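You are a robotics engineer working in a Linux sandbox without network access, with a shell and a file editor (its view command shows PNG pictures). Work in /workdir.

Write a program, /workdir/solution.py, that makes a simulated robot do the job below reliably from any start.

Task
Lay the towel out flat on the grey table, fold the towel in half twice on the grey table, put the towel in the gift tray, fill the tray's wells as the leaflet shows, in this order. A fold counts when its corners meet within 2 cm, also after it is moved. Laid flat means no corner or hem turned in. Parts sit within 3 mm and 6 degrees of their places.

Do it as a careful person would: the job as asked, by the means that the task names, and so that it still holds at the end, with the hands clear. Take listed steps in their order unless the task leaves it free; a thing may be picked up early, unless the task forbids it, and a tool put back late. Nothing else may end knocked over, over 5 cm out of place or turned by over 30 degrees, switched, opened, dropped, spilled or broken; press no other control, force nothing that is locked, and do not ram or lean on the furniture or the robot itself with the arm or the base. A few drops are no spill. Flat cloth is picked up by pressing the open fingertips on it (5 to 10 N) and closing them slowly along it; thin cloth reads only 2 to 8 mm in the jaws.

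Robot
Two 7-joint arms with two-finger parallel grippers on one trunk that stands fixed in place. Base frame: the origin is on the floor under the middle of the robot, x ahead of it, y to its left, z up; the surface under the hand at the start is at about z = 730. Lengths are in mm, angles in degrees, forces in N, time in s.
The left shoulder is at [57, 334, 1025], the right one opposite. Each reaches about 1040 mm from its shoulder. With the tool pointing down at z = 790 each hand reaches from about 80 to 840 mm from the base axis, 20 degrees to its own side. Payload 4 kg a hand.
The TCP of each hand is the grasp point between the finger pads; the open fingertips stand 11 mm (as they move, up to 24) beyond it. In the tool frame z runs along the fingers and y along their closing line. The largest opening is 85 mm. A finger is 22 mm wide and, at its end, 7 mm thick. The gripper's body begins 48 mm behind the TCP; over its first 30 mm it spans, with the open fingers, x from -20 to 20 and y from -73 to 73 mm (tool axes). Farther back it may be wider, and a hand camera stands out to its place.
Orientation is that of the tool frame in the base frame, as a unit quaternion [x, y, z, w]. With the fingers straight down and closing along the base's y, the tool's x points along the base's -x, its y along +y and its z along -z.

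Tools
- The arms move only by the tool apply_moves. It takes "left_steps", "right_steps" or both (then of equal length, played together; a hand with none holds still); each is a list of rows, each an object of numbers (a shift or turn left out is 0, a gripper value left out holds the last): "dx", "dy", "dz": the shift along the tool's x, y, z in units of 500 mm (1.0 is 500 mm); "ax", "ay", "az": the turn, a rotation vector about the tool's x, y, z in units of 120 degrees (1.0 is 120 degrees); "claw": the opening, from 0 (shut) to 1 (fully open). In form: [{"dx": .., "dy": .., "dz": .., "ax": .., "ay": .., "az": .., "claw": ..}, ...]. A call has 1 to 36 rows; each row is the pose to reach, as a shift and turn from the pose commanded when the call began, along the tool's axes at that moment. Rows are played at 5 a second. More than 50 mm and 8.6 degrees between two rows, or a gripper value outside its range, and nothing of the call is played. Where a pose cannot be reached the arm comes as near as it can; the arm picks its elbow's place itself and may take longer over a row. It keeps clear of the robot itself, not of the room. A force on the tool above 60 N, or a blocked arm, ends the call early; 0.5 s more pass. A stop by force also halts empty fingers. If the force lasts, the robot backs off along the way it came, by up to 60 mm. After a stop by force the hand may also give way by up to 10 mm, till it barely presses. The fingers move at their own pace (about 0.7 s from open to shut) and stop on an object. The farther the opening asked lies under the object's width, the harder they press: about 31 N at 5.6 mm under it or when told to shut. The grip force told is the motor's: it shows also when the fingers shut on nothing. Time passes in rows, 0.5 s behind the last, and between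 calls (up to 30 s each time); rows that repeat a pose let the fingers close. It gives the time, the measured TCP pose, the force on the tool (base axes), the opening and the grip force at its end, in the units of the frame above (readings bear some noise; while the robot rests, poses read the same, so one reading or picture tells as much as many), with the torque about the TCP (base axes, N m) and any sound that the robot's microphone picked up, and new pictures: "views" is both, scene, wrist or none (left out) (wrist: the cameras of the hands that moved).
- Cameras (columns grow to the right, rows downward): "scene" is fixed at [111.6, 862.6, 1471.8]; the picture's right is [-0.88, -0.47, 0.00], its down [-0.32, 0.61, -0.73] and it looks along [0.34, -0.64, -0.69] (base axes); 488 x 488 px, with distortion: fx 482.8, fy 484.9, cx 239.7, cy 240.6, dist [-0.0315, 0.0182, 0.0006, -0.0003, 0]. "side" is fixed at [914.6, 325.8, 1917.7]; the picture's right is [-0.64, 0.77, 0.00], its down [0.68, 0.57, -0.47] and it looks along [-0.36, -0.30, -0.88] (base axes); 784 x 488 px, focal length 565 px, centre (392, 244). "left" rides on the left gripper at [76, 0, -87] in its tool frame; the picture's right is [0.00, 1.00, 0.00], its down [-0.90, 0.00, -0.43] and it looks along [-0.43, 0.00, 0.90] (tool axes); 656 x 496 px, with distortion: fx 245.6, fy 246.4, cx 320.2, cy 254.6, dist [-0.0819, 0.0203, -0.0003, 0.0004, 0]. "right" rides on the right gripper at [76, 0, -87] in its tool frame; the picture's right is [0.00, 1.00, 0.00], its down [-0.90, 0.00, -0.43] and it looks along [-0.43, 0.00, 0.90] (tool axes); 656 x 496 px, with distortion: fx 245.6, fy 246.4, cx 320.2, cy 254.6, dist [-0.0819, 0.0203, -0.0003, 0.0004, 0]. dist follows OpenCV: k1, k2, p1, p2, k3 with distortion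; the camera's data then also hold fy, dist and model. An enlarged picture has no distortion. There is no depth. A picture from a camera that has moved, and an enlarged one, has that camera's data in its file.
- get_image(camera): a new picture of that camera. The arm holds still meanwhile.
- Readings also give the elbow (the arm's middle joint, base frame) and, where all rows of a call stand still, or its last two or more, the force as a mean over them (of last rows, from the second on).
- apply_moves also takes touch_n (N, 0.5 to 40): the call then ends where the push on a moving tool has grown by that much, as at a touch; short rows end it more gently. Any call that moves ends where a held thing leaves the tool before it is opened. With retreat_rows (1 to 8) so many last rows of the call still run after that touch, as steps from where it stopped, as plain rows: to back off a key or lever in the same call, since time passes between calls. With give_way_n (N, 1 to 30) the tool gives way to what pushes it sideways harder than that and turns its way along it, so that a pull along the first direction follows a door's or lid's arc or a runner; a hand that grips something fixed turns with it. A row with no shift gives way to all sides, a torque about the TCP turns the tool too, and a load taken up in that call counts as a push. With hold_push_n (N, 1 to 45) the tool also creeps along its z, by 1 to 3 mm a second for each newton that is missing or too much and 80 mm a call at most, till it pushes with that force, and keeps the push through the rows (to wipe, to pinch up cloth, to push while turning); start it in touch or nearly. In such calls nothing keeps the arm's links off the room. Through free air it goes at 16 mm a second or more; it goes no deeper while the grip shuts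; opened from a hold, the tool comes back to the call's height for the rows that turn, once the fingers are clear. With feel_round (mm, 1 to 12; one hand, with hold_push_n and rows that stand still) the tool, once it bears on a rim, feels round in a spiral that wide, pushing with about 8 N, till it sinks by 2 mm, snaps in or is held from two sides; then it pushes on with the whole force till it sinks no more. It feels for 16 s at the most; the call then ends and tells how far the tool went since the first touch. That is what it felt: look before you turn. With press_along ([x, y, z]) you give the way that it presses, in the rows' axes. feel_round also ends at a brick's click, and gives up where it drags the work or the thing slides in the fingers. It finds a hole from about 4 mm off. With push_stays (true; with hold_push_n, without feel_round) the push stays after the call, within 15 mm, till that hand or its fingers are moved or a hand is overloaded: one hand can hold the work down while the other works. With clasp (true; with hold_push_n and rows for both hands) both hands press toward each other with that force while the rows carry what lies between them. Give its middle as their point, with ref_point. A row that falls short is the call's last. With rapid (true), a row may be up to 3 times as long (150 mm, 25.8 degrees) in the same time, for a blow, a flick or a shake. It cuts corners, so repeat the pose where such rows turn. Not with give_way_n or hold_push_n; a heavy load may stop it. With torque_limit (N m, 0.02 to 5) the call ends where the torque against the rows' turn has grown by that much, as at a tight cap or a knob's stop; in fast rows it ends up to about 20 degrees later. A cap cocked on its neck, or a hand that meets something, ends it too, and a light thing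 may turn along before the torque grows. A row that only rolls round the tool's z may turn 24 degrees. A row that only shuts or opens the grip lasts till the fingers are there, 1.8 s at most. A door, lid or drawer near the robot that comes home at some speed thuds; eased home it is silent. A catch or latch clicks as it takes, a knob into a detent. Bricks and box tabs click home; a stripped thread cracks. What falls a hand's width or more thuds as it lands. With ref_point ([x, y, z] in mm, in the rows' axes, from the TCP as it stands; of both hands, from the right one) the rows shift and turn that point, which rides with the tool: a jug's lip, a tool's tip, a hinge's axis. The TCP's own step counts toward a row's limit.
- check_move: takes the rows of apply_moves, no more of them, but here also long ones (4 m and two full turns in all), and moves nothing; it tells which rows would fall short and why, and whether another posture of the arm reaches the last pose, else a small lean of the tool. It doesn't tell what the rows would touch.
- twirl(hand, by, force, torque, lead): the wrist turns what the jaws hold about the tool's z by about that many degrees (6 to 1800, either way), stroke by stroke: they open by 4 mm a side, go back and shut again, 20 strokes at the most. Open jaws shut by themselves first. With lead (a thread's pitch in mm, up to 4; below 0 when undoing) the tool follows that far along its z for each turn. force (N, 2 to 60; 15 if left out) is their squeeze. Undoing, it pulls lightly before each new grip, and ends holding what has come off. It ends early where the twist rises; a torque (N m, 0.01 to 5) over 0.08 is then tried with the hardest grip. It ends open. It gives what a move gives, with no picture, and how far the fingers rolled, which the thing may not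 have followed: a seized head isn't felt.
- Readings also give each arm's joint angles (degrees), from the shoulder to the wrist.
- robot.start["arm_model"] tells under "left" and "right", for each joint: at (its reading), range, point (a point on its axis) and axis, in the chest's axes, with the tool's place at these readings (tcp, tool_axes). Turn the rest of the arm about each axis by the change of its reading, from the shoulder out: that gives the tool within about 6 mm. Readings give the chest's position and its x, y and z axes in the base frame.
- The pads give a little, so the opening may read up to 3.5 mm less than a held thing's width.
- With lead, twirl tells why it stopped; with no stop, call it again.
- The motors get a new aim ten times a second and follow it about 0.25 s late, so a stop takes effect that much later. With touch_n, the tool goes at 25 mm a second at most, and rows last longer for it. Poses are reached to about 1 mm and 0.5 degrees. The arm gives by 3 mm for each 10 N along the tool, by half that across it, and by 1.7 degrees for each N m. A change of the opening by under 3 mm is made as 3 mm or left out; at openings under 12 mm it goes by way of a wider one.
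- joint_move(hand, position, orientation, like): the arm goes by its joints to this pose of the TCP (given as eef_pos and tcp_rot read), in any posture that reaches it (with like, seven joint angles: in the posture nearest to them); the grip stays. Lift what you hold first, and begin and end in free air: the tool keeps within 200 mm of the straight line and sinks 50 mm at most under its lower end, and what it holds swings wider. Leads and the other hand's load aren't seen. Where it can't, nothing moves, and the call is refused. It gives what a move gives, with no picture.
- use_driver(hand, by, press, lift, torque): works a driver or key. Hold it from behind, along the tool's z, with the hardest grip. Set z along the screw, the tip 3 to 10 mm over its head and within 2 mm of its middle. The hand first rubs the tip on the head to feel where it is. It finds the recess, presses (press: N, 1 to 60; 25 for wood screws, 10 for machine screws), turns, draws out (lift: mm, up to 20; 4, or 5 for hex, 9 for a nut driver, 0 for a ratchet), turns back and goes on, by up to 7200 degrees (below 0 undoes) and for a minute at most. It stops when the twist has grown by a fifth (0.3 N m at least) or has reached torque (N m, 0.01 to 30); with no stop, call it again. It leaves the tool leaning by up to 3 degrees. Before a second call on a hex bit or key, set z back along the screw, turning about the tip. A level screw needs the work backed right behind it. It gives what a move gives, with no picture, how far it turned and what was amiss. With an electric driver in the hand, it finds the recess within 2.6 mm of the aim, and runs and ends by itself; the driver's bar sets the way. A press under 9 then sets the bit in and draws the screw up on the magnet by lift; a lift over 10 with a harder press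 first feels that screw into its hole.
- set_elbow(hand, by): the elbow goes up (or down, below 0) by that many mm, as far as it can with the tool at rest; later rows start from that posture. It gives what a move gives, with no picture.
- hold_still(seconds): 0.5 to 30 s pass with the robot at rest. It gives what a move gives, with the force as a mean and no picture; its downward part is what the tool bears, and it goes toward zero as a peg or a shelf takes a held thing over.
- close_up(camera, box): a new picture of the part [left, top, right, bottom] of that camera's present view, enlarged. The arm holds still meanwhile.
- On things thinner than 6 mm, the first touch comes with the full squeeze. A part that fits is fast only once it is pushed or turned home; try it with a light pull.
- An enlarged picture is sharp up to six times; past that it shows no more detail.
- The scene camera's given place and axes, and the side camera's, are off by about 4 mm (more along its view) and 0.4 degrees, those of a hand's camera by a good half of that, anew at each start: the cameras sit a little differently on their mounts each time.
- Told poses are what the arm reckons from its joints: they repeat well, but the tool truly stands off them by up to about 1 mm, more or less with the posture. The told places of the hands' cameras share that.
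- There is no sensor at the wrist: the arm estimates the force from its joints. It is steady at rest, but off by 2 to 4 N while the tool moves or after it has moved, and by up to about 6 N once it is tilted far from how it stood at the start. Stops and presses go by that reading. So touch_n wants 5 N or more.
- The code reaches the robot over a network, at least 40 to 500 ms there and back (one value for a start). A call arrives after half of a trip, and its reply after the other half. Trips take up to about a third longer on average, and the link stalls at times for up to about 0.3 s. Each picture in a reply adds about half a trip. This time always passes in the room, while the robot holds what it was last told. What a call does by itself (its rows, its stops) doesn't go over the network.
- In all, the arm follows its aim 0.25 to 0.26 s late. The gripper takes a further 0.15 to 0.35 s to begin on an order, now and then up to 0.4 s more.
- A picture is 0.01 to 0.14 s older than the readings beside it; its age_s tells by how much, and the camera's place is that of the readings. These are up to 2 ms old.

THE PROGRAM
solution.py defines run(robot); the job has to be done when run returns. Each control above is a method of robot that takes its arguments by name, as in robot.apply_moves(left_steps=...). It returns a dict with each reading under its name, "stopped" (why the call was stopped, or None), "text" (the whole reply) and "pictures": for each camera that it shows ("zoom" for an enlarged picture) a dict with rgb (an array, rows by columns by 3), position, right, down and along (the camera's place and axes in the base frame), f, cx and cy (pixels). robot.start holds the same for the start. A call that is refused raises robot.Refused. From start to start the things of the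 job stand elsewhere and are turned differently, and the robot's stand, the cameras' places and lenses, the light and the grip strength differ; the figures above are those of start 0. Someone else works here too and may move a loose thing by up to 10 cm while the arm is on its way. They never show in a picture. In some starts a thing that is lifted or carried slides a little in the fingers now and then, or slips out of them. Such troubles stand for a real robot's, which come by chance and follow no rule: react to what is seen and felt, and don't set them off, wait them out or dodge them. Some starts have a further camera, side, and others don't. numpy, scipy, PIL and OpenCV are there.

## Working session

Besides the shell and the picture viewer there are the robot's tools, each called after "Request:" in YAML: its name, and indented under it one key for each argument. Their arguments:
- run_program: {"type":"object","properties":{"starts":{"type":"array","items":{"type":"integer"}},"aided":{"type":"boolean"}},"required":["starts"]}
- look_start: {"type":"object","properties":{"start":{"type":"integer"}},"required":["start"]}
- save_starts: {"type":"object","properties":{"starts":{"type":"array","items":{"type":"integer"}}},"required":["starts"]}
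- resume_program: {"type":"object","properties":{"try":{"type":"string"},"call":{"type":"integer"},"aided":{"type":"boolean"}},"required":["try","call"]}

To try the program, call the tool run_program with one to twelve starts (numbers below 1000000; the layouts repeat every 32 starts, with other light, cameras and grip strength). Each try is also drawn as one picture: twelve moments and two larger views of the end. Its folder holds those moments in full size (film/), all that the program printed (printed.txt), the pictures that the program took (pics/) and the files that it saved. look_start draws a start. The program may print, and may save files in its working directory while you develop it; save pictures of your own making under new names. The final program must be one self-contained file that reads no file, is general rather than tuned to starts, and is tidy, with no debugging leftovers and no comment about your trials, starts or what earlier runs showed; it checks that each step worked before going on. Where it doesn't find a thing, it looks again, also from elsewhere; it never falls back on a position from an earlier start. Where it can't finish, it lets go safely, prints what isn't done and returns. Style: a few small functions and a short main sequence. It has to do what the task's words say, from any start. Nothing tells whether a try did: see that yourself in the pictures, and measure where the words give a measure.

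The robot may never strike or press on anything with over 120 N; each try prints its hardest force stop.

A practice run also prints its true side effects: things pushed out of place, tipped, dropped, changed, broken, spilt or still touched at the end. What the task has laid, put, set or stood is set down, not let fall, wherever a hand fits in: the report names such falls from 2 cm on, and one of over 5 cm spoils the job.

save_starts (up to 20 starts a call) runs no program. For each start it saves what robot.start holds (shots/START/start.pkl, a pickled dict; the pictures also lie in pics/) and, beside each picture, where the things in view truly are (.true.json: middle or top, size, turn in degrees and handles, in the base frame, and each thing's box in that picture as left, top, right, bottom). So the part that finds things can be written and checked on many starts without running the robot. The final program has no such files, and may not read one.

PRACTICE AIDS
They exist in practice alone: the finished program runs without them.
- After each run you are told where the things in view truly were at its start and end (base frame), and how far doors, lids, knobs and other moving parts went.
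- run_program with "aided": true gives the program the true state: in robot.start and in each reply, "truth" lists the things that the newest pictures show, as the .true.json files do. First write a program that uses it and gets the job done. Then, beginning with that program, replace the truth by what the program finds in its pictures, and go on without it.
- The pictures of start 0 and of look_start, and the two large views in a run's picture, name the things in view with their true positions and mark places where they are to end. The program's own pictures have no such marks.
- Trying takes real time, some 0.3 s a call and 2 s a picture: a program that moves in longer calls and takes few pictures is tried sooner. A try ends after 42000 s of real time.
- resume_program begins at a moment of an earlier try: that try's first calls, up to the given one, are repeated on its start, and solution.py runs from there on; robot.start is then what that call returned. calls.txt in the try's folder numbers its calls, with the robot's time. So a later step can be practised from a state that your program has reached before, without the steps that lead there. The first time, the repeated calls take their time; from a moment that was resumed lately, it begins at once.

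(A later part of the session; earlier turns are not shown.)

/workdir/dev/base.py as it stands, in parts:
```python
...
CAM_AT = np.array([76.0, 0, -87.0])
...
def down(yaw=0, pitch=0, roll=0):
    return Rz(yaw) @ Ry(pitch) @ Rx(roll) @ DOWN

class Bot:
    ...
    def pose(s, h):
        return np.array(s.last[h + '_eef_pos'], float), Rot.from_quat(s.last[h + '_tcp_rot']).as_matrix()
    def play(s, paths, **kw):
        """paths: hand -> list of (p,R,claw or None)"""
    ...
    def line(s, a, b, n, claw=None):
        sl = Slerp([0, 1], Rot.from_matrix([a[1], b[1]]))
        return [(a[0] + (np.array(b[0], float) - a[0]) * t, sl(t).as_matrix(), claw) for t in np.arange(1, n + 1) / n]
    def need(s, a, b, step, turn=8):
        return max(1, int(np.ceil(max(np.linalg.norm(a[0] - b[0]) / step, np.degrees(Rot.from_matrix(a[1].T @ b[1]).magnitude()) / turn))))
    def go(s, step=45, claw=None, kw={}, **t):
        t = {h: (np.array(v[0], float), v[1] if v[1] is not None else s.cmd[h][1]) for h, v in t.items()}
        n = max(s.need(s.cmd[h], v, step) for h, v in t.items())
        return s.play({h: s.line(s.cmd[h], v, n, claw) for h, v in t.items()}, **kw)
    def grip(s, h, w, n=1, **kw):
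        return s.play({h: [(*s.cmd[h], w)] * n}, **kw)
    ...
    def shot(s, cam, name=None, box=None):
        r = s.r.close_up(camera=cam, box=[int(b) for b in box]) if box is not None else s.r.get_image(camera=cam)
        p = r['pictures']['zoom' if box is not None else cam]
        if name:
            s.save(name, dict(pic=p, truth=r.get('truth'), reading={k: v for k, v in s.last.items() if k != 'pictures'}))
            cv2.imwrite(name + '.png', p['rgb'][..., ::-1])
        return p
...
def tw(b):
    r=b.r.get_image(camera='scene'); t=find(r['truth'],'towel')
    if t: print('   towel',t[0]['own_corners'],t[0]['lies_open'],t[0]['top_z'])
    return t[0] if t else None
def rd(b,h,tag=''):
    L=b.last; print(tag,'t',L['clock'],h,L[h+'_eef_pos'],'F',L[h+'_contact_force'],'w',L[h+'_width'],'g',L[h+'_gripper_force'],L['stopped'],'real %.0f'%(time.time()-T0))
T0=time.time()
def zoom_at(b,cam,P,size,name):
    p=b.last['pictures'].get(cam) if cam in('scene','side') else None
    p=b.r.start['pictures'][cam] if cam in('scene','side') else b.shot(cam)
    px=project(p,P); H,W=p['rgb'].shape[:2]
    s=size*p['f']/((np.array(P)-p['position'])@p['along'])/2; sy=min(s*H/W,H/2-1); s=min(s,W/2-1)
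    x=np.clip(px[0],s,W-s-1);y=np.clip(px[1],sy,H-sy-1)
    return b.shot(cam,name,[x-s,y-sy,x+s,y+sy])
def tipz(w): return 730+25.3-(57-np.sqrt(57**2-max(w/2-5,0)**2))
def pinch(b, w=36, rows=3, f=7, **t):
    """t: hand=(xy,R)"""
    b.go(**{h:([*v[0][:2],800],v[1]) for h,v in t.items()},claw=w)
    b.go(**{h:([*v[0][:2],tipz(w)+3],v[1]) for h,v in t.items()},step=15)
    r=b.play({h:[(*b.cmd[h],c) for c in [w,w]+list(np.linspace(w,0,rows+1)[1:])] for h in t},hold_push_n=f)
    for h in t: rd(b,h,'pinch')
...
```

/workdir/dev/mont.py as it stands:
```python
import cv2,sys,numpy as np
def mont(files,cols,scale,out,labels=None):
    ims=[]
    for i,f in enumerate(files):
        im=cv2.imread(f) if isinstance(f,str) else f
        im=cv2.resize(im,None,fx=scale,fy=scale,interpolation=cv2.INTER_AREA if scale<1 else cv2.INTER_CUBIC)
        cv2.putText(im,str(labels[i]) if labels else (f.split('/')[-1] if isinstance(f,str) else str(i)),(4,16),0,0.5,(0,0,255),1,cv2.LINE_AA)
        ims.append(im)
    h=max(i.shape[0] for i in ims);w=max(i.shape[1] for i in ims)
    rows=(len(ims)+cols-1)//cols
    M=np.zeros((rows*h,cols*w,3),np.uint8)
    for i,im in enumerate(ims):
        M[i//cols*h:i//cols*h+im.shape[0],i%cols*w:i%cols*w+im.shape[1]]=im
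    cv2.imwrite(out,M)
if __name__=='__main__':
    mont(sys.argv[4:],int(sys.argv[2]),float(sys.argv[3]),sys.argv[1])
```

View /workdir/dev/m.png

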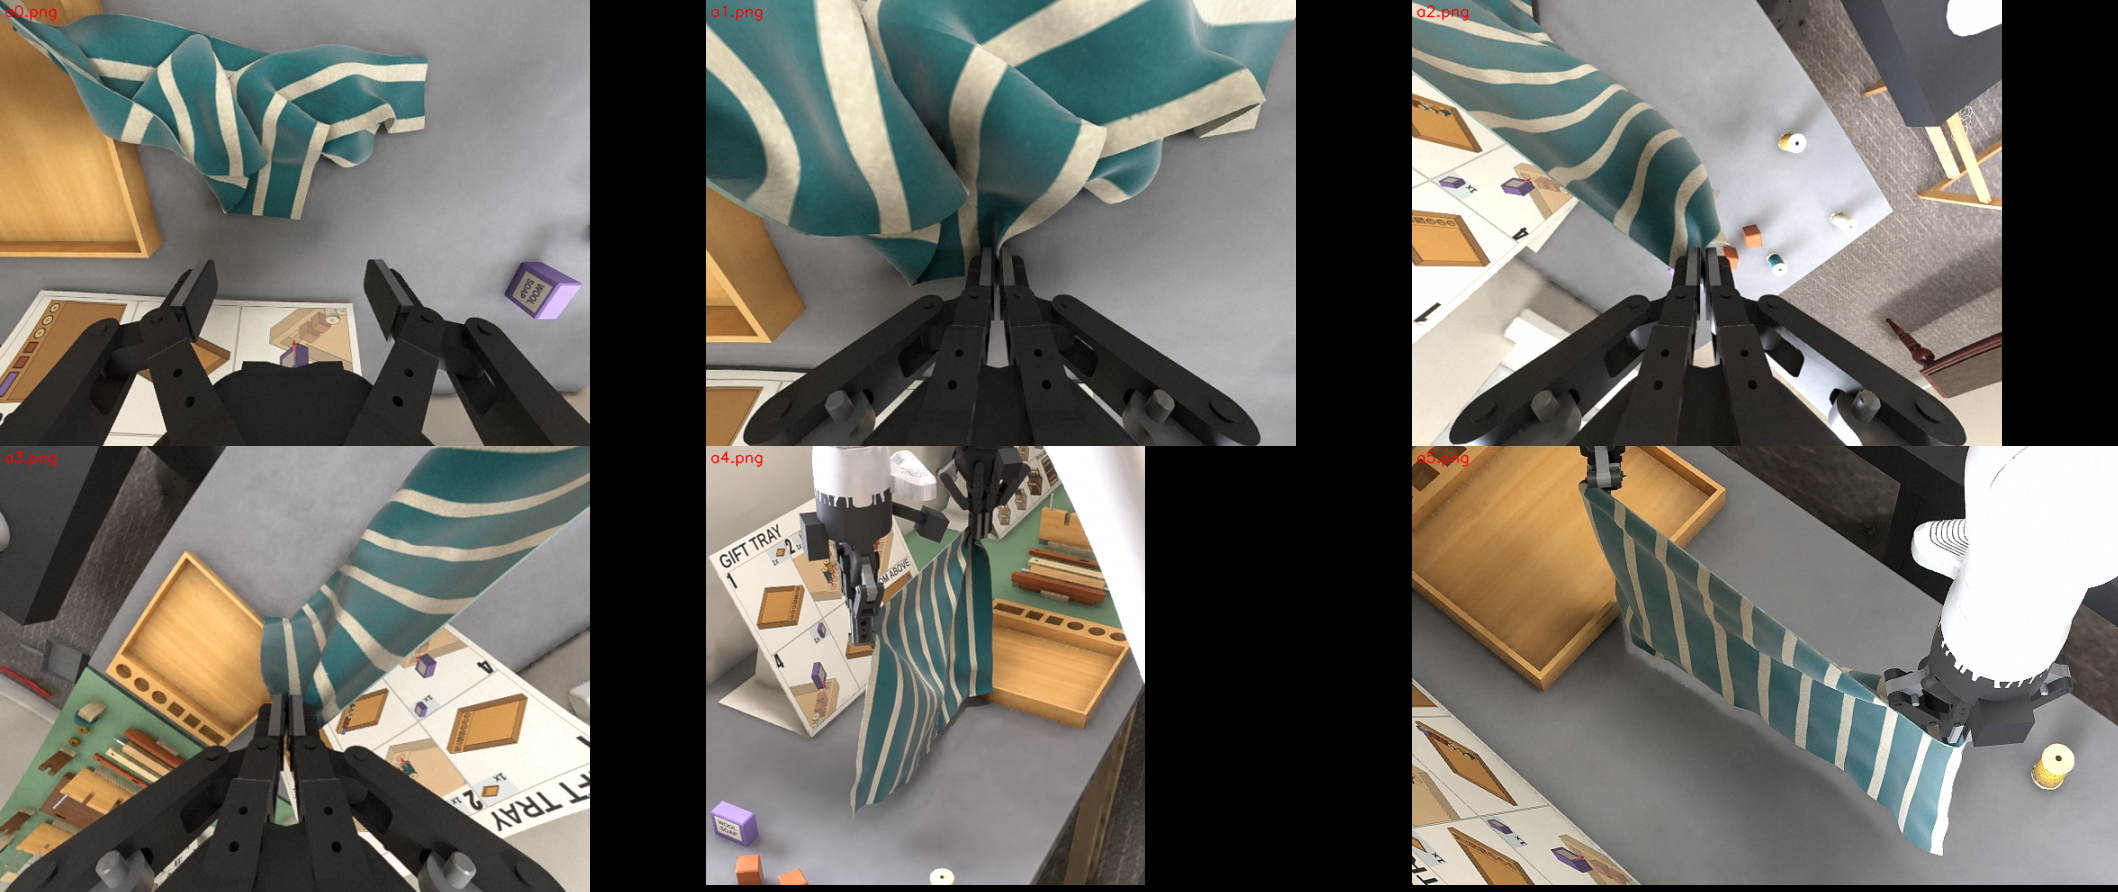

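```bash
cd /workdir; cat > dev/e4.py <<'E'
def run(robot):
    b = Bot(robot)
    def both(x,z,step=25,half=166,y=72,kw={}):
        b.go(left=([x,y+half,z],None),right=([x,y-half,z],None),step=step,kw=kw); tw(b)
    both(640,1070)
    both(600,990)
    both(500,870)
    both(400,790)
    zoom_at(b,'side',[520,60,730],700,'a0')
    both(335,760)
    zoom_at(b,'side',[520,60,730],700,'a1')
    b.play({h:[(*b.cmd[h],36)] for h in b.cmd}); tw(b)
    both(335,900)
    b.go(left=([400,400,1000],down(0)),right=([450,60,950],down(0,10)),claw=85)
    zoom_at(b,'right',[470,70,730],600,'a2')
    zoom_at(b,'scene',[470,70,730],600,'a3')
E
cat dev/base.py dev/e4.py > solution.py
```

```text
(no output)
```

Request:
resume_program:
  try: "006_start0"
  call: 22
  aided: true

```text
start 0: the program crashed; ended at 52 s after 8 calls; force stops 0; side effects: guest towel is still touched; picture: runs/007_start0/film.png
truly, at the start (base frame, mm): towel middle [500.0, 28.0, 753.0], its own corners [[529.0, 143.0, 732.0], [468.0, 47.0, 731.0], [390.0, -45.0, 741.0], [596.0, 47.0, 731.0]], 20% lying open; grey table top [615.0, 55.0, 730.0], turned -90.0 degrees; gift tray top [475.0, -249.0, 735.0], turned -90.0 degrees; cedar block middle [533.0, 384.0, 752.0], turned -123.0 degrees; cedar block middle [598.0, 389.0, 752.0], turned 35.0 degrees; soap bar middle [672.0, 325.0, 752.0], turned 90.0 degrees; teal mending spool middle [537.0, 472.0, 753.0], turned 121.0 degrees; yellow mending spool middle [374.0, 297.0, 753.0], turned -55.0 degrees; cream mending spool middle [383.0, 491.0, 753.0], turned 59.0 degrees; gift tray leaflet middle [790.0, -116.0, 863.0], turned -92.0 degrees; gift tray middle [475.0, -275.0, 745.0], turned -90.0 degrees
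truly, at the end (base frame, mm): towel middle [483.0, 64.0, 743.0], its own corners [[580.0, 275.0, 731.0], [584.0, -123.0, 731.0], [390.0, -85.0, 773.0], [410.0, 251.0, 765.0]], 63% lying open; grey table top [615.0, 55.0, 730.0], turned -90.0 degrees; gift tray top [475.0, -249.0, 735.0], turned -90.0 degrees; cedar block middle [533.0, 384.0, 752.0], turned -123.0 degrees; cedar block middle [598.0, 389.0, 752.0], turned 35.0 degrees; soap bar middle [672.0, 325.0, 752.0], turned 90.0 degrees; teal mending spool middle [537.0, 472.0, 753.0], turned 121.0 degrees; yellow mending spool middle [374.0, 297.0, 753.0], turned -55.0 degrees; cream mending spool middle [383.0, 491.0, 753.0], turned 59.0 degrees; gift tray middle [475.0, -275.0, 745.0], turned -90.0 degrees; gift tray leaflet middle [790.0, -116.0, 863.0], turned -92.0 degrees
   towel [[634.0, 272.0, 798.0], [607.0, -118.0, 784.0], [630.0, -85.0, 1051.0], [650.0, 249.0, 1044.0]] 0.14 1064.0
   towel [[587.0, 275.0, 731.0], [587.0, -115.0, 731.0], [590.0, -85.0, 972.0], [609.0, 250.0, 965.0]] 0.17 986.0
   towel [[586.0, 274.0, 731.0], [585.0, -122.0, 731.0], [490.0, -84.0, 852.0], [510.0, 251.0, 845.0]] 0.42 866.0
   towel [[580.0, 275.0, 731.0], [584.0, -123.0, 731.0], [390.0, -85.0, 773.0], [410.0, 251.0, 765.0]] 0.63 786.0
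Traceback (most recent call last):
  File "solution.py", line 107, in run
    zoom_at(b,'side',[520,60,730],700,'a0')
    ~~~~~~~^^^^^^^^^^^^^^^^^^^^^^^^^^^^^^^^
  File "solution.py", line 84, in zoom_at
    p=b.r.start['pictures'][cam] if cam in('scene','side') else b.shot(cam)
      ~~~~~~~~~~~~~~~~~~~~~^^^^^
KeyError: 'side'
```

```bash
cd /workdir; ls runs; cd runs/007*; cat printed.txt; python3 ../../dev/mont.py ../../dev/m.png 2 1 a?.png
```

```text
003_start0
004_start0
004_start6
005_start0
006_start0
006_start32
007_start0
   towel [[634.0, 272.0, 798.0], [607.0, -118.0, 784.0], [630.0, -85.0, 1051.0], [650.0, 249.0, 1044.0]] 0.14 1064.0
   towel [[587.0, 275.0, 731.0], [587.0, -115.0, 731.0], [590.0, -85.0, 972.0], [609.0, 250.0, 965.0]] 0.17 986.0
   towel [[586.0, 274.0, 731.0], [585.0, -122.0, 731.0], [490.0, -84.0, 852.0], [510.0, 251.0, 845.0]] 0.42 866.0
   towel [[580.0, 275.0, 731.0], [584.0, -123.0, 731.0], [390.0, -85.0, 773.0], [410.0, 251.0, 765.0]] 0.63 786.0
Traceback (most recent call last):
  File "solution.py", line 107, in run
    zoom_at(b,'side',[520,60,730],700,'a0')
    ~~~~~~~^^^^^^^^^^^^^^^^^^^^^^^^^^^^^^^^
  File "solution.py", line 84, in zoom_at
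    p=b.r.start['pictures'][cam] if cam in('scene','side') else b.shot(cam)
      ~~~~~~~~~~~~~~~~~~~~~^^^^^
KeyError: 'side'[ WARN:0@0.008] global loadsave.cpp:275 findDecoder imread_('a?.png'): can't open/read file: check file path/integrity
Traceback (most recent call last):
  File "/workdir/runs/007_start0/../../dev/mont.py", line 16, in <module>
    mont(sys.argv[4:],int(sys.argv[2]),float(sys.argv[3]),sys.argv[1])
    ~~~~^^^^^^^^^^^^^^^^^^^^^^^^^^^^^^^^^^^^^^^^^^^^^^^^^^^^^^^^^^^^^^
  File "/workdir/runs/007_start0/../../dev/mont.py", line 6, in mont
    im=cv2.resize(im,None,fx=scale,fy=scale,interpolation=cv2.INTER_AREA if scale<1 else cv2.INTER_CUBIC)
cv2.error: OpenCV(4.12.0) /io/opencv/modules/imgproc/src/resize.cpp:4208: error: (-215:Assertion failed) !ssize.empty() in function 'resize'
```

View /workdir/dev/m.png

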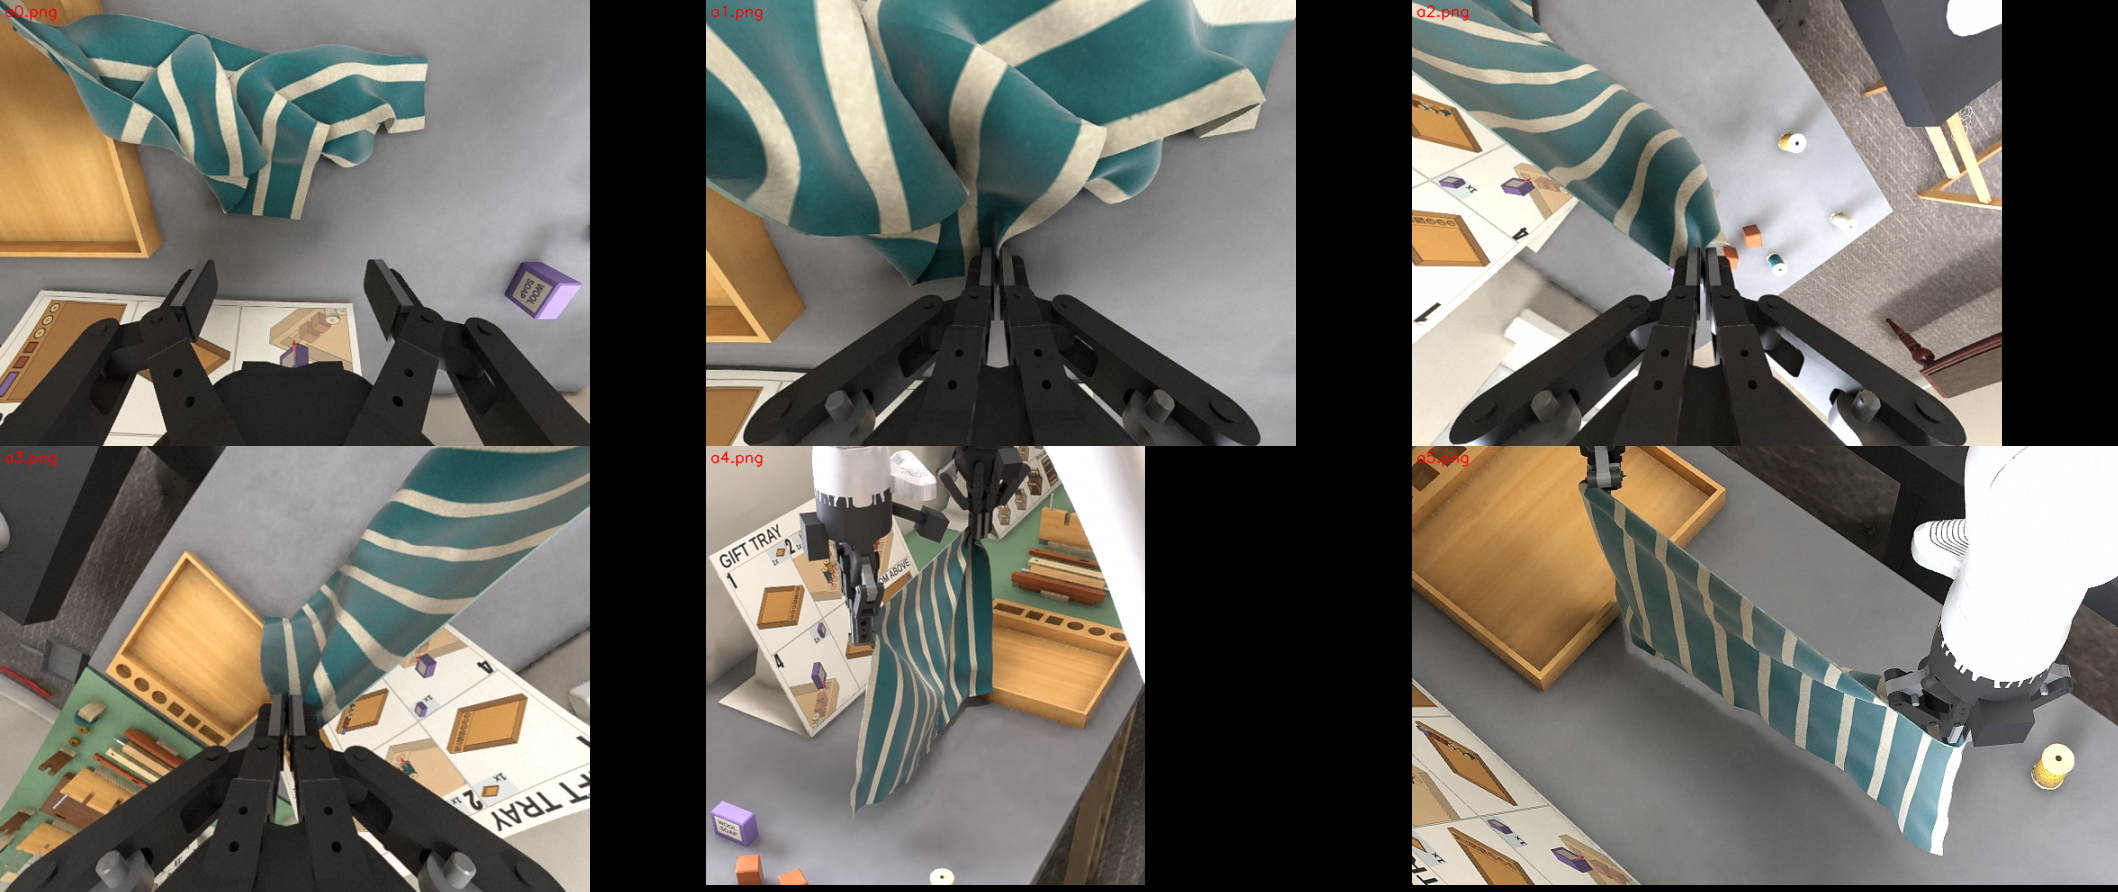

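```bash
cd /workdir; tail -9 runs/007_start0/calls.txt; python3 - <<'E'
s=open('dev/base.py').read()
s=s.replace("""    p=b.last['pictures'].get(cam) if cam in('scene','side') else None
    p=b.r.start['pictures'][cam] if cam in('scene','side') else b.shot(cam)
""","""    if cam in('scene','side'):
        if cam not in CAMS: CAMS[cam]=b.r.start.get('pictures',{}).get(cam) or b.shot(cam)
        p=CAMS[cam]
    else:
        q,R=b.pose(cam)
        p=dict(position=q+R@CAM_AT,right=R@[0,1,0],down=R@[-.9,0,-.43],along=R@[-.43,0,.9],f=245.6,cx=320.2,cy=254.6,dist=[-0.0819,0.0203,0,0,0],rgb=np.zeros((496,656)))
""").replace("T0=time.time()","T0=time.time(); CAMS={}")
open('dev/base.py','w').write(s)
E
cat > dev/e4.py <<'E'
def run(robot):
    b = Bot(robot)
    def both(x,z,step=25,half=166,y=72,kw={}):
        b.go(left=([x,y+half,z],None),right=([x,y-half,z],None),step=step,kw=kw); tw(b)
    both(640,1070)
    both(600,990)
    both(500,870)
    both(400,790)
    zoom_at(b,'side',[520,60,730],700,'a0')
    both(335,760)
    zoom_at(b,'side',[520,60,730],700,'a1')
    b.play({h:[(*b.cmd[h],36)] for h in b.cmd}); tw(b)
    both(335,900)
    b.go(left=([400,400,1000],down(0)),right=([450,60,950],down(0,10)),claw=85)
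    zoom_at(b,'right',[470,70,730],600,'a2')
    zoom_at(b,'scene',[470,70,730],600,'a3')
E
cat dev/base.py dev/e4.py > solution.py
```

```text
22 41.2 s apply_moves
23 43.2 s apply_moves
24 43.6 s get_image
25 45.5 s apply_moves
26 45.9 s get_image
27 48.4 s apply_moves
28 48.8 s get_image
29 51.2 s apply_moves
30 51.7 s get_image
```

Request:
resume_program:
  try: "006_start0"
  call: 22
  aided: true

```text
start 0: the program ran to its end; ended at 66 s after 21 calls; force stops 0; side effects: none; picture: runs/008_start0/film.png
truly, at the start (base frame, mm): towel middle [500.0, 28.0, 753.0], its own corners [[529.0, 143.0, 732.0], [468.0, 47.0, 731.0], [390.0, -45.0, 741.0], [596.0, 47.0, 731.0]], 20% lying open; grey table top [615.0, 55.0, 730.0], turned -90.0 degrees; gift tray top [475.0, -249.0, 735.0], turned -90.0 degrees; cedar block middle [533.0, 384.0, 752.0], turned -123.0 degrees; cedar block middle [598.0, 389.0, 752.0], turned 35.0 degrees; soap bar middle [672.0, 325.0, 752.0], turned 90.0 degrees; teal mending spool middle [537.0, 472.0, 753.0], turned 121.0 degrees; yellow mending spool middle [374.0, 297.0, 753.0], turned -55.0 degrees; cream mending spool middle [383.0, 491.0, 753.0], turned 59.0 degrees; gift tray leaflet middle [790.0, -116.0, 863.0], turned -92.0 degrees; gift tray middle [475.0, -275.0, 745.0], turned -90.0 degrees
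truly, at the end (base frame, mm): towel middle [447.0, 70.0, 734.0], its own corners [[547.0, 295.0, 731.0], [604.0, -116.0, 731.0], [319.0, -84.0, 731.0], [356.0, 255.0, 731.0]], 80% lying open; grey table top [615.0, 55.0, 730.0], turned -90.0 degrees; gift tray top [475.0, -249.0, 735.0], turned -90.0 degrees; cedar block middle [533.0, 384.0, 752.0], turned -123.0 degrees; cedar block middle [598.0, 389.0, 752.0], turned 35.0 degrees; soap bar middle [672.0, 325.0, 752.0], turned 90.0 degrees; teal mending spool middle [537.0, 472.0, 753.0], turned 121.0 degrees; yellow mending spool middle [374.0, 297.0, 753.0], turned -55.0 degrees; cream mending spool middle [383.0, 491.0, 753.0], turned 59.0 degrees; gift tray leaflet middle [790.0, -116.0, 863.0], turned -92.0 degrees; gift tray middle [475.0, -275.0, 745.0], turned -90.0 degrees
   towel [[634.0, 271.0, 798.0], [603.0, -120.0, 785.0], [630.0, -85.0, 1051.0], [650.0, 250.0, 1045.0]] 0.14 1065.0
   towel [[593.0, 275.0, 731.0], [588.0, -114.0, 731.0], [589.0, -85.0, 972.0], [609.0, 250.0, 965.0]] 0.17 986.0
   towel [[590.0, 275.0, 731.0], [591.0, -116.0, 731.0], [490.0, -84.0, 852.0], [510.0, 251.0, 846.0]] 0.44 866.0
   towel [[587.0, 275.0, 731.0], [591.0, -116.0, 731.0], [390.0, -85.0, 772.0], [409.0, 251.0, 766.0]] 0.67 786.0
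   towel [[547.0, 295.0, 731.0], [604.0, -116.0, 731.0], [325.0, -84.0, 743.0], [346.0, 252.0, 736.0]] 0.77 756.0
   towel [[547.0, 295.0, 731.0], [604.0, -116.0, 731.0], [331.0, -78.0, 754.0], [356.0, 255.0, 731.0]] 0.78 760.0
   towel [[547.0, 295.0, 731.0], [604.0, -116.0, 731.0], [319.0, -84.0, 731.0], [356.0, 255.0, 731.0]] 0.8 751.0
```

```bash
cd /workdir; cd runs/008*; python3 ../../dev/mont.py ../../dev/m.png 2 1 a?.png
```

```text
(no output)
```

View /workdir/dev/m.png

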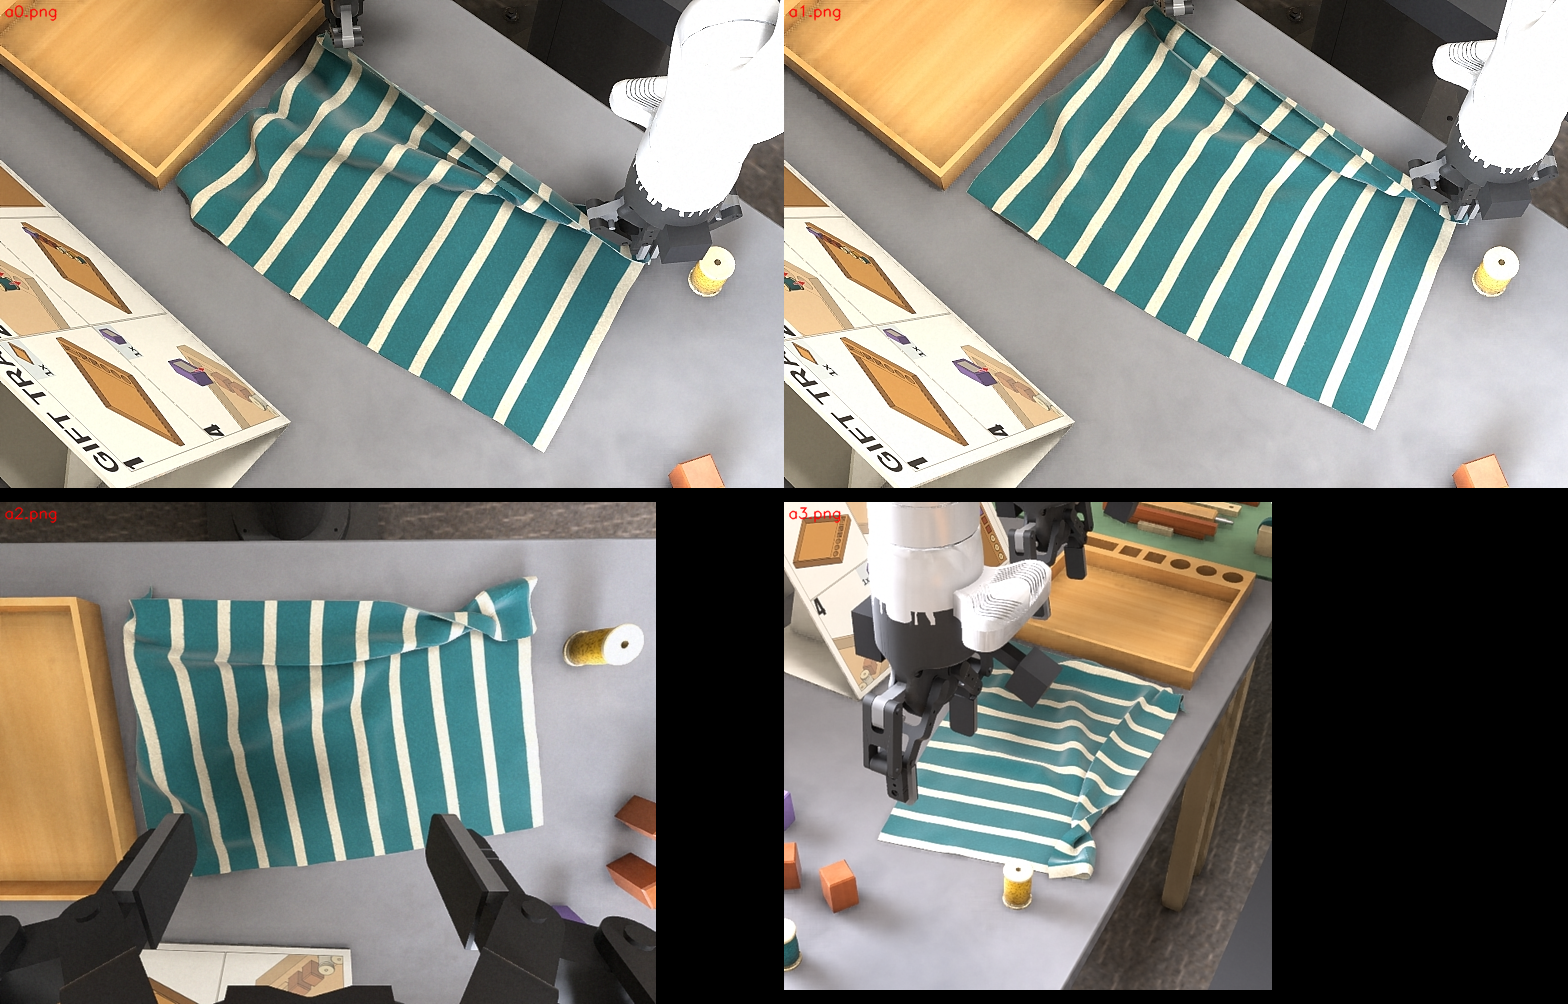

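```bash
cd /workdir; tail -2 runs/008_start0/calls.txt; cat >> dev/base.py <<'E'
def corners(b):
    return np.array(tw(b)['own_corners'])
def path(b, step=25, kw={}, claw=None, **t):
    """t: hand -> list of (p,R); all same length; piecewise linear"""
    cur={h:b.cmd[h] for h in t}; out={h:[] for h in t}
    for i in range(len(next(iter(t.values())))):
        nx={h:(np.array(t[h][i][0],float),cur[h][1] if t[h][i][1] is None else t[h][i][1]) for h in t}
        n=max(b.need(cur[h],nx[h],step) for h in t)
        for h in t: out[h]+=b.line(cur[h],nx[h],n,claw)
        cur=nx
    return b.play(out,**kw)
def view(b,name,c=(470,90),h='right',size=600):
    o='left' if h=='right' else 'right'
    b.go(**{o:([400,450 if o=='left' else -350,1000],down(0)),h:([c[0]+40,c[1],980],down(0,10))},claw=85)
    zoom_at(b,h,[c[0],c[1],730],size,name)
E
cat > dev/e4.py <<'E'
def run(robot):
    b = Bot(robot)
    b.go(left=([374,297,850],down(90)),right=([450,-200,950],down(0)),claw=60)
    b.go(left=([374,297,766],None)); b.grip('left',24,2); rd(b,'left')
    path(b,left=[([374,297,830],None),([450,430,830],down(120)),([450,430,767],None)]); b.grip('left',50,1)
    b.go(left=([450,430,850],None))
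    c=corners(b)
    u=(c[0]-c[1])[:2]; u/=np.linalg.norm(u); v=np.array([u[1],-u[0]]); a=np.degrees(np.arctan2(v[1],v[0]))
    L=c[0,:2]+(-u-v)*16; R=c[1,:2]+(u-v)*16
    pinch(b,left=(L,down(a+45)),right=(R,down(a-45)))
    b.shot('left','a0')
    half=np.linalg.norm(L-R)/2-4; y=95
    P=lambda *q:dict(left=[([x,y+half,z],down(45)) for x,z in q],right=[([x,y-half,z],down(-45)) for x,z in q])
    path(b,**P((520,900),(400,1080),(300,1085))); tw(b); rd(b,'left');rd(b,'right')
    zoom_at(b,'side',[400,90,900],700,'a1')
    path(b,**P((330,1030),(520,860),(590,800),(625,765),(630,757))); tw(b)
    zoom_at(b,'side',[480,90,730],700,'a2')
    b.play({h:[(*b.cmd[h],40)] for h in b.cmd}); tw(b)
    path(b,**P((630,850)))
    view(b,'a3'); tw(b)
E
cat dev/base.py dev/e4.py > solution.py
```

```text
42 64.8 s get_image
43 65.3 s close_up
```

Request:
resume_program:
  try: "008_start0"
  call: 40
  aided: true

```text
start 0: the program ran to its end; ended at 112 s after 24 calls; force stops 0; side effects: none; picture: runs/009_start0/film.png
truly, at the start (base frame, mm): towel middle [500.0, 28.0, 753.0], its own corners [[529.0, 143.0, 732.0], [468.0, 47.0, 731.0], [390.0, -45.0, 741.0], [596.0, 47.0, 731.0]], 20% lying open; grey table top [615.0, 55.0, 730.0], turned -90.0 degrees; gift tray top [475.0, -249.0, 735.0], turned -90.0 degrees; cedar block middle [533.0, 384.0, 752.0], turned -123.0 degrees; cedar block middle [598.0, 389.0, 752.0], turned 35.0 degrees; soap bar middle [672.0, 325.0, 752.0], turned 90.0 degrees; teal mending spool middle [537.0, 472.0, 753.0], turned 121.0 degrees; yellow mending spool middle [374.0, 297.0, 753.0], turned -55.0 degrees; cream mending spool middle [383.0, 491.0, 753.0], turned 59.0 degrees; gift tray leaflet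 middle [790.0, -116.0, 863.0], turned -92.0 degrees; gift tray middle [475.0, -275.0, 745.0], turned -90.0 degrees
truly, at the end (base frame, mm): towel middle [437.0, 198.0, 735.0], its own corners [[651.0, 287.0, 731.0], [542.0, 225.0, 731.0], [348.0, 12.0, 731.0], [371.0, 353.0, 740.0]], 48% lying open; grey table top [615.0, 55.0, 730.0], turned -90.0 degrees; gift tray top [475.0, -249.0, 735.0], turned -90.0 degrees; cedar block middle [533.0, 384.0, 752.0], turned -123.0 degrees; cedar block middle [598.0, 389.0, 752.0], turned 35.0 degrees; soap bar middle [672.0, 325.0, 752.0], turned 90.0 degrees; teal mending spool middle [537.0, 472.0, 753.0], turned 121.0 degrees; yellow mending spool middle [448.0, 429.0, 753.0], turned -25.0 degrees; cream mending spool middle [383.0, 491.0, 753.0], turned 59.0 degrees; gift tray leaflet middle [790.0, -116.0, 863.0], turned -92.0 degrees
 t 70.9 left [373.8, 295.9, 766.6] F [-0.1, -0.2, 0.0] w 29.5 g 26.8 None real 78
   towel [[547.0, 295.0, 731.0], [604.0, -116.0, 731.0], [319.0, -84.0, 731.0], [356.0, 255.0, 731.0]] 0.8 751.0
pinch t 90.7 left [535.2, 274.9, 756.0] F [1.7, -1.4, 6.1] w 3.1 g 4.9 None real 117
pinch t 90.7 right [587.2, -100.7, 755.7] F [0.0, 0.3, 7.2] w 2.4 g 6.4 None real 117
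STOP stopped in row 3 (right hand): the held thing left the tool; the commanded pose is now the measured one
   towel [[542.0, 297.0, 788.0], [616.0, -96.0, 731.0], [328.0, -85.0, 731.0], [377.0, 261.0, 732.0]] 0.76 788.0
 t 92.7 left [528.2, 279.9, 803.2] F [3.1, -0.8, 1.1] w 2.9 g 4.5 stopped in row 3 (right hand): the held thing left the tool; the commanded pose is now the measured one real 128
 t 92.7 right [561.6, -99.5, 802.5] F [-1.2, -0.4, -0.5] w 0.0 g 0.2 stopped in row 3 (right hand): the held thing left the tool; the commanded pose is now the measured one real 128
   towel [[646.0, 298.0, 743.0], [542.0, 225.0, 731.0], [348.0, 12.0, 731.0], [372.0, 353.0, 741.0]] 0.48 764.0
   towel [[647.0, 293.0, 733.0], [542.0, 225.0, 731.0], [348.0, 12.0, 731.0], [371.0, 353.0, 740.0]] 0.48 764.0
   towel [[651.0, 287.0, 731.0], [542.0, 225.0, 731.0], [348.0, 12.0, 731.0], [371.0, 353.0, 740.0]] 0.48 764.0
```

```bash
cd /workdir; cd runs/009*; python3 ../../dev/mont.py ../../dev/m.png 2 0.8 a?.png; tail -4 calls.txt
```

```text
61 106.8 s apply_moves
62 110.2 s apply_moves
63 110.7 s close_up
64 111.3 s get_image
```

View /workdir/dev/m.png

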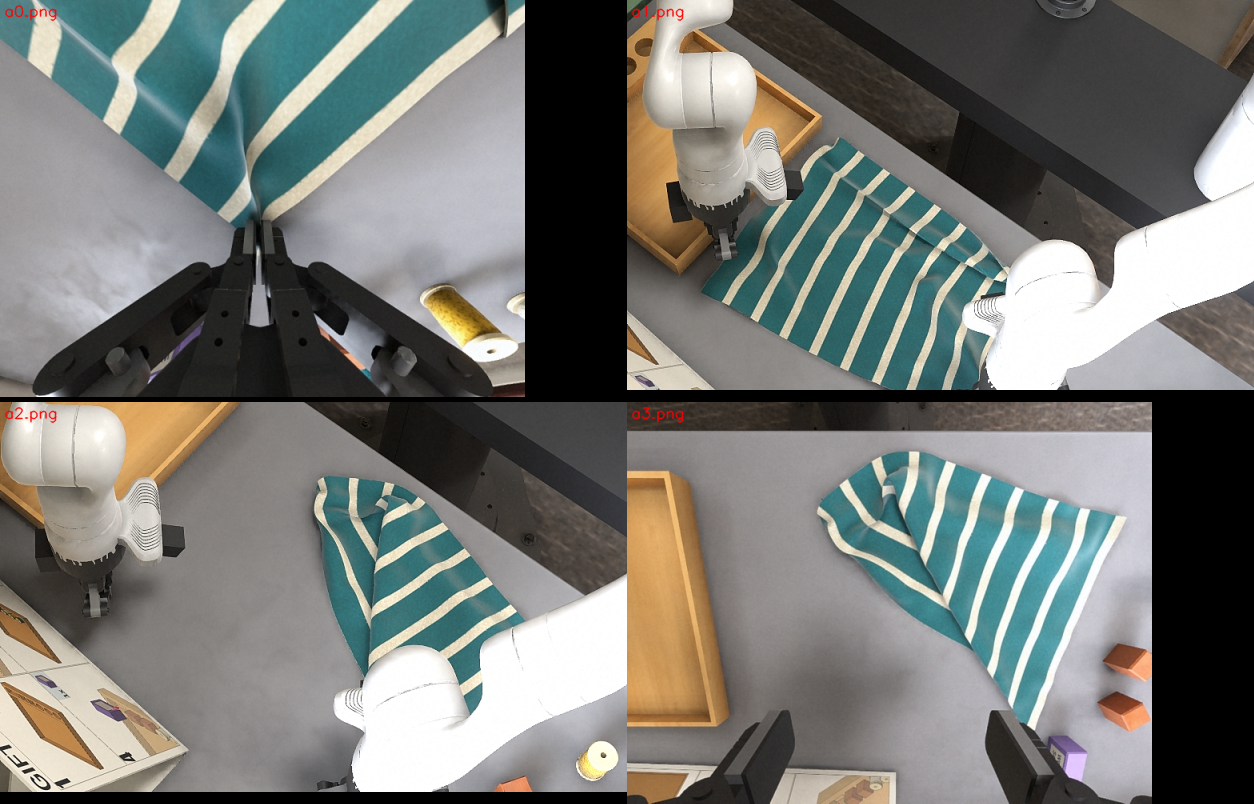

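```bash
cd /workdir; cat > dev/e4.py <<'E'
def run(robot):
    b = Bot(robot); h='right'
    b.go(left=([400,450,1000],down(0)),right=([500,0,850],down(0)),claw=36)
    def trial(tag,xy,w,fn):
        print('--',tag)
        b.go(right=([*xy,775],down(0)),claw=w)
        b.go(right=([*xy,tipz(w)+2],down(0)),step=15); rd(b,h,' down')
        fn(w); rd(b,h,' shut')
        b.go(right=([*xy,790],None),step=15); rd(b,h,' lift')
        b.shot(h,'a'+tag)
        b.grip(h,0,2); rd(b,h,' again')
        b.go(right=([*xy,757],None),step=15); b.grip(h,w); rd(b,h,' open')
    def one(w): 
        r=b.play({h:[(*b.cmd[h],c) for c in [w,w,0]]},hold_push_n=7); print(r['text'][-600:])
    def pos(w):
        p,R=b.cmd[h]; b.play({h:[(np.array([p[0],p[1],tipz(c)-1.2]),R,c) for c in [w,w,0,0,0,0,0]]})
    def pos2(w):
        p,R=b.cmd[h]; b.play({h:[(np.array([p[0]+0.3*(i%2),p[1],tipz(c)-1.2]),R,c) for i,c in enumerate([w,w,*np.linspace(w,0,7),0,0])]})
    def pos3(w):
        p,R=b.cmd[h]; b.play({h:[(np.array([p[0],p[1],tipz(c)+0.5]),R,c) for c in [w,w,0,0,0,0,0]]})
    trial('0',(560,-40),36,one)
    trial('1',(550,40),36,pos)
    trial('2',(540,120),36,pos2)
    trial('3',(480,60),36,pos3)
E
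cat dev/base.py dev/e4.py > solution.py
```

```text
(no output)
```

Request:
resume_program:
  try: "008_start0"
  call: 40
  aided: true

```text
start 0: the program ran to its end; ended at 124 s after 33 calls; force stops 0; side effects: guest towel is still touched; picture: runs/010_start0/film.png
truly, at the start (base frame, mm): towel middle [500.0, 28.0, 753.0], its own corners [[529.0, 143.0, 732.0], [468.0, 47.0, 731.0], [390.0, -45.0, 741.0], [596.0, 47.0, 731.0]], 20% lying open; grey table top [615.0, 55.0, 730.0], turned -90.0 degrees; gift tray top [475.0, -249.0, 735.0], turned -90.0 degrees; cedar block middle [533.0, 384.0, 752.0], turned -123.0 degrees; cedar block middle [598.0, 389.0, 752.0], turned 35.0 degrees; soap bar middle [672.0, 325.0, 752.0], turned 90.0 degrees; teal mending spool middle [537.0, 472.0, 753.0], turned 121.0 degrees; yellow mending spool middle [374.0, 297.0, 753.0], turned -55.0 degrees; cream mending spool middle [383.0, 491.0, 753.0], turned 59.0 degrees; gift tray leaflet middle [790.0, -116.0, 863.0], turned -92.0 degrees; gift tray middle [475.0, -275.0, 745.0], turned -90.0 degrees
truly, at the end (base frame, mm): towel middle [457.0, 54.0, 736.0], its own corners [[596.0, 196.0, 731.0], [609.0, -118.0, 731.0], [324.0, -88.0, 731.0], [412.0, 237.0, 731.0]], 71% lying open; grey table top [615.0, 55.0, 730.0], turned -90.0 degrees; gift tray top [475.0, -249.0, 735.0], turned -90.0 degrees; cedar block middle [533.0, 384.0, 752.0], turned -123.0 degrees; cedar block middle [598.0, 389.0, 752.0], turned 35.0 degrees; soap bar middle [672.0, 325.0, 752.0], turned 90.0 degrees; teal mending spool middle [537.0, 472.0, 753.0], turned 121.0 degrees; yellow mending spool middle [374.0, 297.0, 753.0], turned -55.0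 degrees; cream mending spool middle [383.0, 491.0, 753.0], turned 59.0 degrees; gift tray leaflet middle [790.0, -116.0, 863.0], turned -92.0 degrees; gift tray middle [475.0, -275.0, 745.0], turned -90.0 degrees
5 g 0.1 None real 7
ft_joint angles: [-74.6, 36.1, -87.8, 102.7, 37.0, 78.4, 158.7]
left_elbow: [112.9, 567.0, 1369.0]
right_eef_pos: [561.3, -38.7, 755.7]
right_tcp_rot: [0.0, 1.0, 0.002, 0.004]
right_contact_force: [0.3, 0.5, 6.3]
right_mean force: [-0.09, 0.06, 6.79]
right_moment: [0.02, -0.05, -0.05]
right_width: 7.7
right_gripper_force: 4.6
right_joint angles: [13.9, 58.9, -32.1, 76.3, 34.4, 53.9, 126.4]
right_elbow: [409.1, -250.0, 1245.0]
right joints allow a turn about the tool's z of: [360.0, -60.0]
chest position: [-0.2, 0.1, 1024.8]
chest axes: [[1.0, 0.0, 0.0001], [0.0, 1.0, 0.0], [-0.0001, 0.0, 1.0]]
 shut t 76.2 right [561.3, -38.7, 755.7] F [0.3, 0.5, 6.3] w 7.7 g 4.6 None real 32
STOP stopped in row 3 (right hand): the held thing left the tool; the commanded pose is now the measured one
 lift t 77.8 right [559.5, -41.6, 785.8] F [-0.6, -0.1, -0.5] w 0.0 g 15.3 stopped in row 3 (right hand): the held thing left the tool; the commanded pose is now the measured one real 39
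 again t 79.7 right [559.5, -41.6, 785.8] F [-0.5, 0.1, -0.4] w 0.0 g 15.3 None real 41
 open t 82.8 right [559.8, -40.3, 756.8] F [-0.1, 0.7, 0.9] w 36.0 g 0.0 None real 48
-- 1
 down t 85.3 right [550.2, 40.0, 755.6] F [0.1, 0.9, 0.1] w 36.0 g 0.1 None real 52
 shut t 87.6 right [550.1, 40.0, 755.7] F [-0.3, 0.1, 2.3] w 1.9 g 30.5 None real 58
 lift t 89.1 right [550.0, 40.4, 789.9] F [-0.4, -0.8, -1.9] w 1.9 g 30.7 None real 64
 again t 91.0 right [550.0, 40.4, 790.0] F [-0.4, -0.6, -1.9] w 1.9 g 30.9 None real 71
 open t 94.2 right [549.8, 39.7, 756.9] F [-1.6, -0.3, -0.1] w 36.0 g 0.1 None real 81
-- 2
 down t 96.7 right [540.0, 120.0, 755.6] F [-0.3, 0.5, 1.2] w 36.0 g 0.0 None real 87
 shut t 105.8 right [540.5, 120.4, 755.6] F [-0.6, 1.6, 2.5] w 1.9 g 30.7 None real 117
 lift t 107.3 right [540.1, 120.1, 790.2] F [0.3, -0.5, -1.4] w 1.9 g 30.7 None real 123
 again t 109.1 right [540.1, 120.2, 790.1] F [0.4, -0.3, -1.3] w 1.9 g 30.2 None real 131
 open t 112.4 right [539.6, 120.3, 757.3] F [-0.2, 0.7, 0.0] w 36.0 g 0.1 None real 142
-- 3
 down t 115.0 right [480.3, 60.2, 756.1] F [-0.1, 0.0, 1.2] w 36.0 g 0.0 None real 150
 shut t 117.2 right [480.4, 60.3, 755.9] F [-0.5, 0.1, 0.5] w 0.0 g 24.3 None real 155
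 lift t 118.7 right [479.6, 60.1, 790.3] F [-0.3, 0.0, -1.3] w 0.0 g 23.8 None real 158
 again t 120.6 right [479.8, 60.4, 790.1] F [-0.5, 0.2, -0.9] w 0.0 g 24.5 None real 160
 open t 123.9 right [480.0, 59.6, 756.8] F [-0.7, 0.4, 0.1] w 36.0 g 0.1 None real 164
```

```bash
cd /workdir; cd runs/010*; cat printed.txt; python3 ../../dev/mont.py ../../dev/m.png 2 0.8 a?.png; tail -4 calls.txt
```

```text
-- 0
 down t 70.0 right [560.3, -40.6, 756.2] F [-0.2, 0.1, 0.3] w 35.5 g 0.1 None real 7
ft_joint angles: [-74.6, 36.1, -87.8, 102.7, 37.0, 78.4, 158.7]
left_elbow: [112.9, 567.0, 1369.0]
right_eef_pos: [561.3, -38.7, 755.7]
right_tcp_rot: [0.0, 1.0, 0.002, 0.004]
right_contact_force: [0.3, 0.5, 6.3]
right_mean force: [-0.09, 0.06, 6.79]
right_moment: [0.02, -0.05, -0.05]
right_width: 7.7
right_gripper_force: 4.6
right_joint angles: [13.9, 58.9, -32.1, 76.3, 34.4, 53.9, 126.4]
right_elbow: [409.1, -250.0, 1245.0]
right joints allow a turn about the tool's z of: [360.0, -60.0]
chest position: [-0.2, 0.1, 1024.8]
chest axes: [[1.0, 0.0, 0.0001], [0.0, 1.0, 0.0], [-0.0001, 0.0, 1.0]]
 shut t 76.2 right [561.3, -38.7, 755.7] F [0.3, 0.5, 6.3] w 7.7 g 4.6 None real 32
STOP stopped in row 3 (right hand): the held thing left the tool; the commanded pose is now the measured one
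 lift t 77.8 right [559.5, -41.6, 785.8] F [-0.6, -0.1, -0.5] w 0.0 g 15.3 stopped in row 3 (right hand): the held thing left the tool; the commanded pose is now the measured one real 39
 again t 79.7 right [559.5, -41.6, 785.8] F [-0.5, 0.1, -0.4] w 0.0 g 15.3 None real 41
 open t 82.8 right [559.8, -40.3, 756.8] F [-0.1, 0.7, 0.9] w 36.0 g 0.0 None real 48
-- 1
 down t 85.3 right [550.2, 40.0, 755.6] F [0.1, 0.9, 0.1] w 36.0 g 0.1 None real 52
 shut t 87.6 right [550.1, 40.0, 755.7] F [-0.3, 0.1, 2.3] w 1.9 g 30.5 None real 58
 lift t 89.1 right [550.0, 40.4, 789.9] F [-0.4, -0.8, -1.9] w 1.9 g 30.7 None real 64
 again t 91.0 right [550.0, 40.4, 790.0] F [-0.4, -0.6, -1.9] w 1.9 g 30.9 None real 71
 open t 94.2 right [549.8, 39.7, 756.9] F [-1.6, -0.3, -0.1] w 36.0 g 0.1 None real 81
-- 2
 down t 96.7 right [540.0, 120.0, 755.6] F [-0.3, 0.5, 1.2] w 36.0 g 0.0 None real 87
 shut t 105.8 right [540.5, 120.4, 755.6] F [-0.6, 1.6, 2.5] w 1.9 g 30.7 None real 117
 lift t 107.3 right [540.1, 120.1, 790.2] F [0.3, -0.5, -1.4] w 1.9 g 30.7 None real 123
 again t 109.1 right [540.1, 120.2, 790.1] F [0.4, -0.3, -1.3] w 1.9 g 30.2 None real 131
 open t 112.4 right [539.6, 120.3, 757.3] F [-0.2, 0.7, 0.0] w 36.0 g 0.1 None real 142
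-- 3
 down t 115.0 right [480.3, 60.2, 756.1] F [-0.1, 0.0, 1.2] w 36.0 g 0.0 None real 150
 shut t 117.2 right [480.4, 60.3, 755.9] F [-0.5, 0.1, 0.5] w 0.0 g 24.3 None real 155
 lift t 118.7 right [479.6, 60.1, 790.3] F [-0.3, 0.0, -1.3] w 0.0 g 23.8 None real 158
 again t 120.6 right [479.8, 60.4, 790.1] F [-0.5, 0.2, -0.9] w 0.0 g 24.5 None real 160
 open t 123.9 right [480.0, 59.6, 756.8] F [-0.7, 0.4, 0.1] w 36.0 g 0.1 None real 164
70 119.1 s get_image
71 120.6 s apply_moves
72 122.2 s apply_moves
73 123.9 s apply_moves
```

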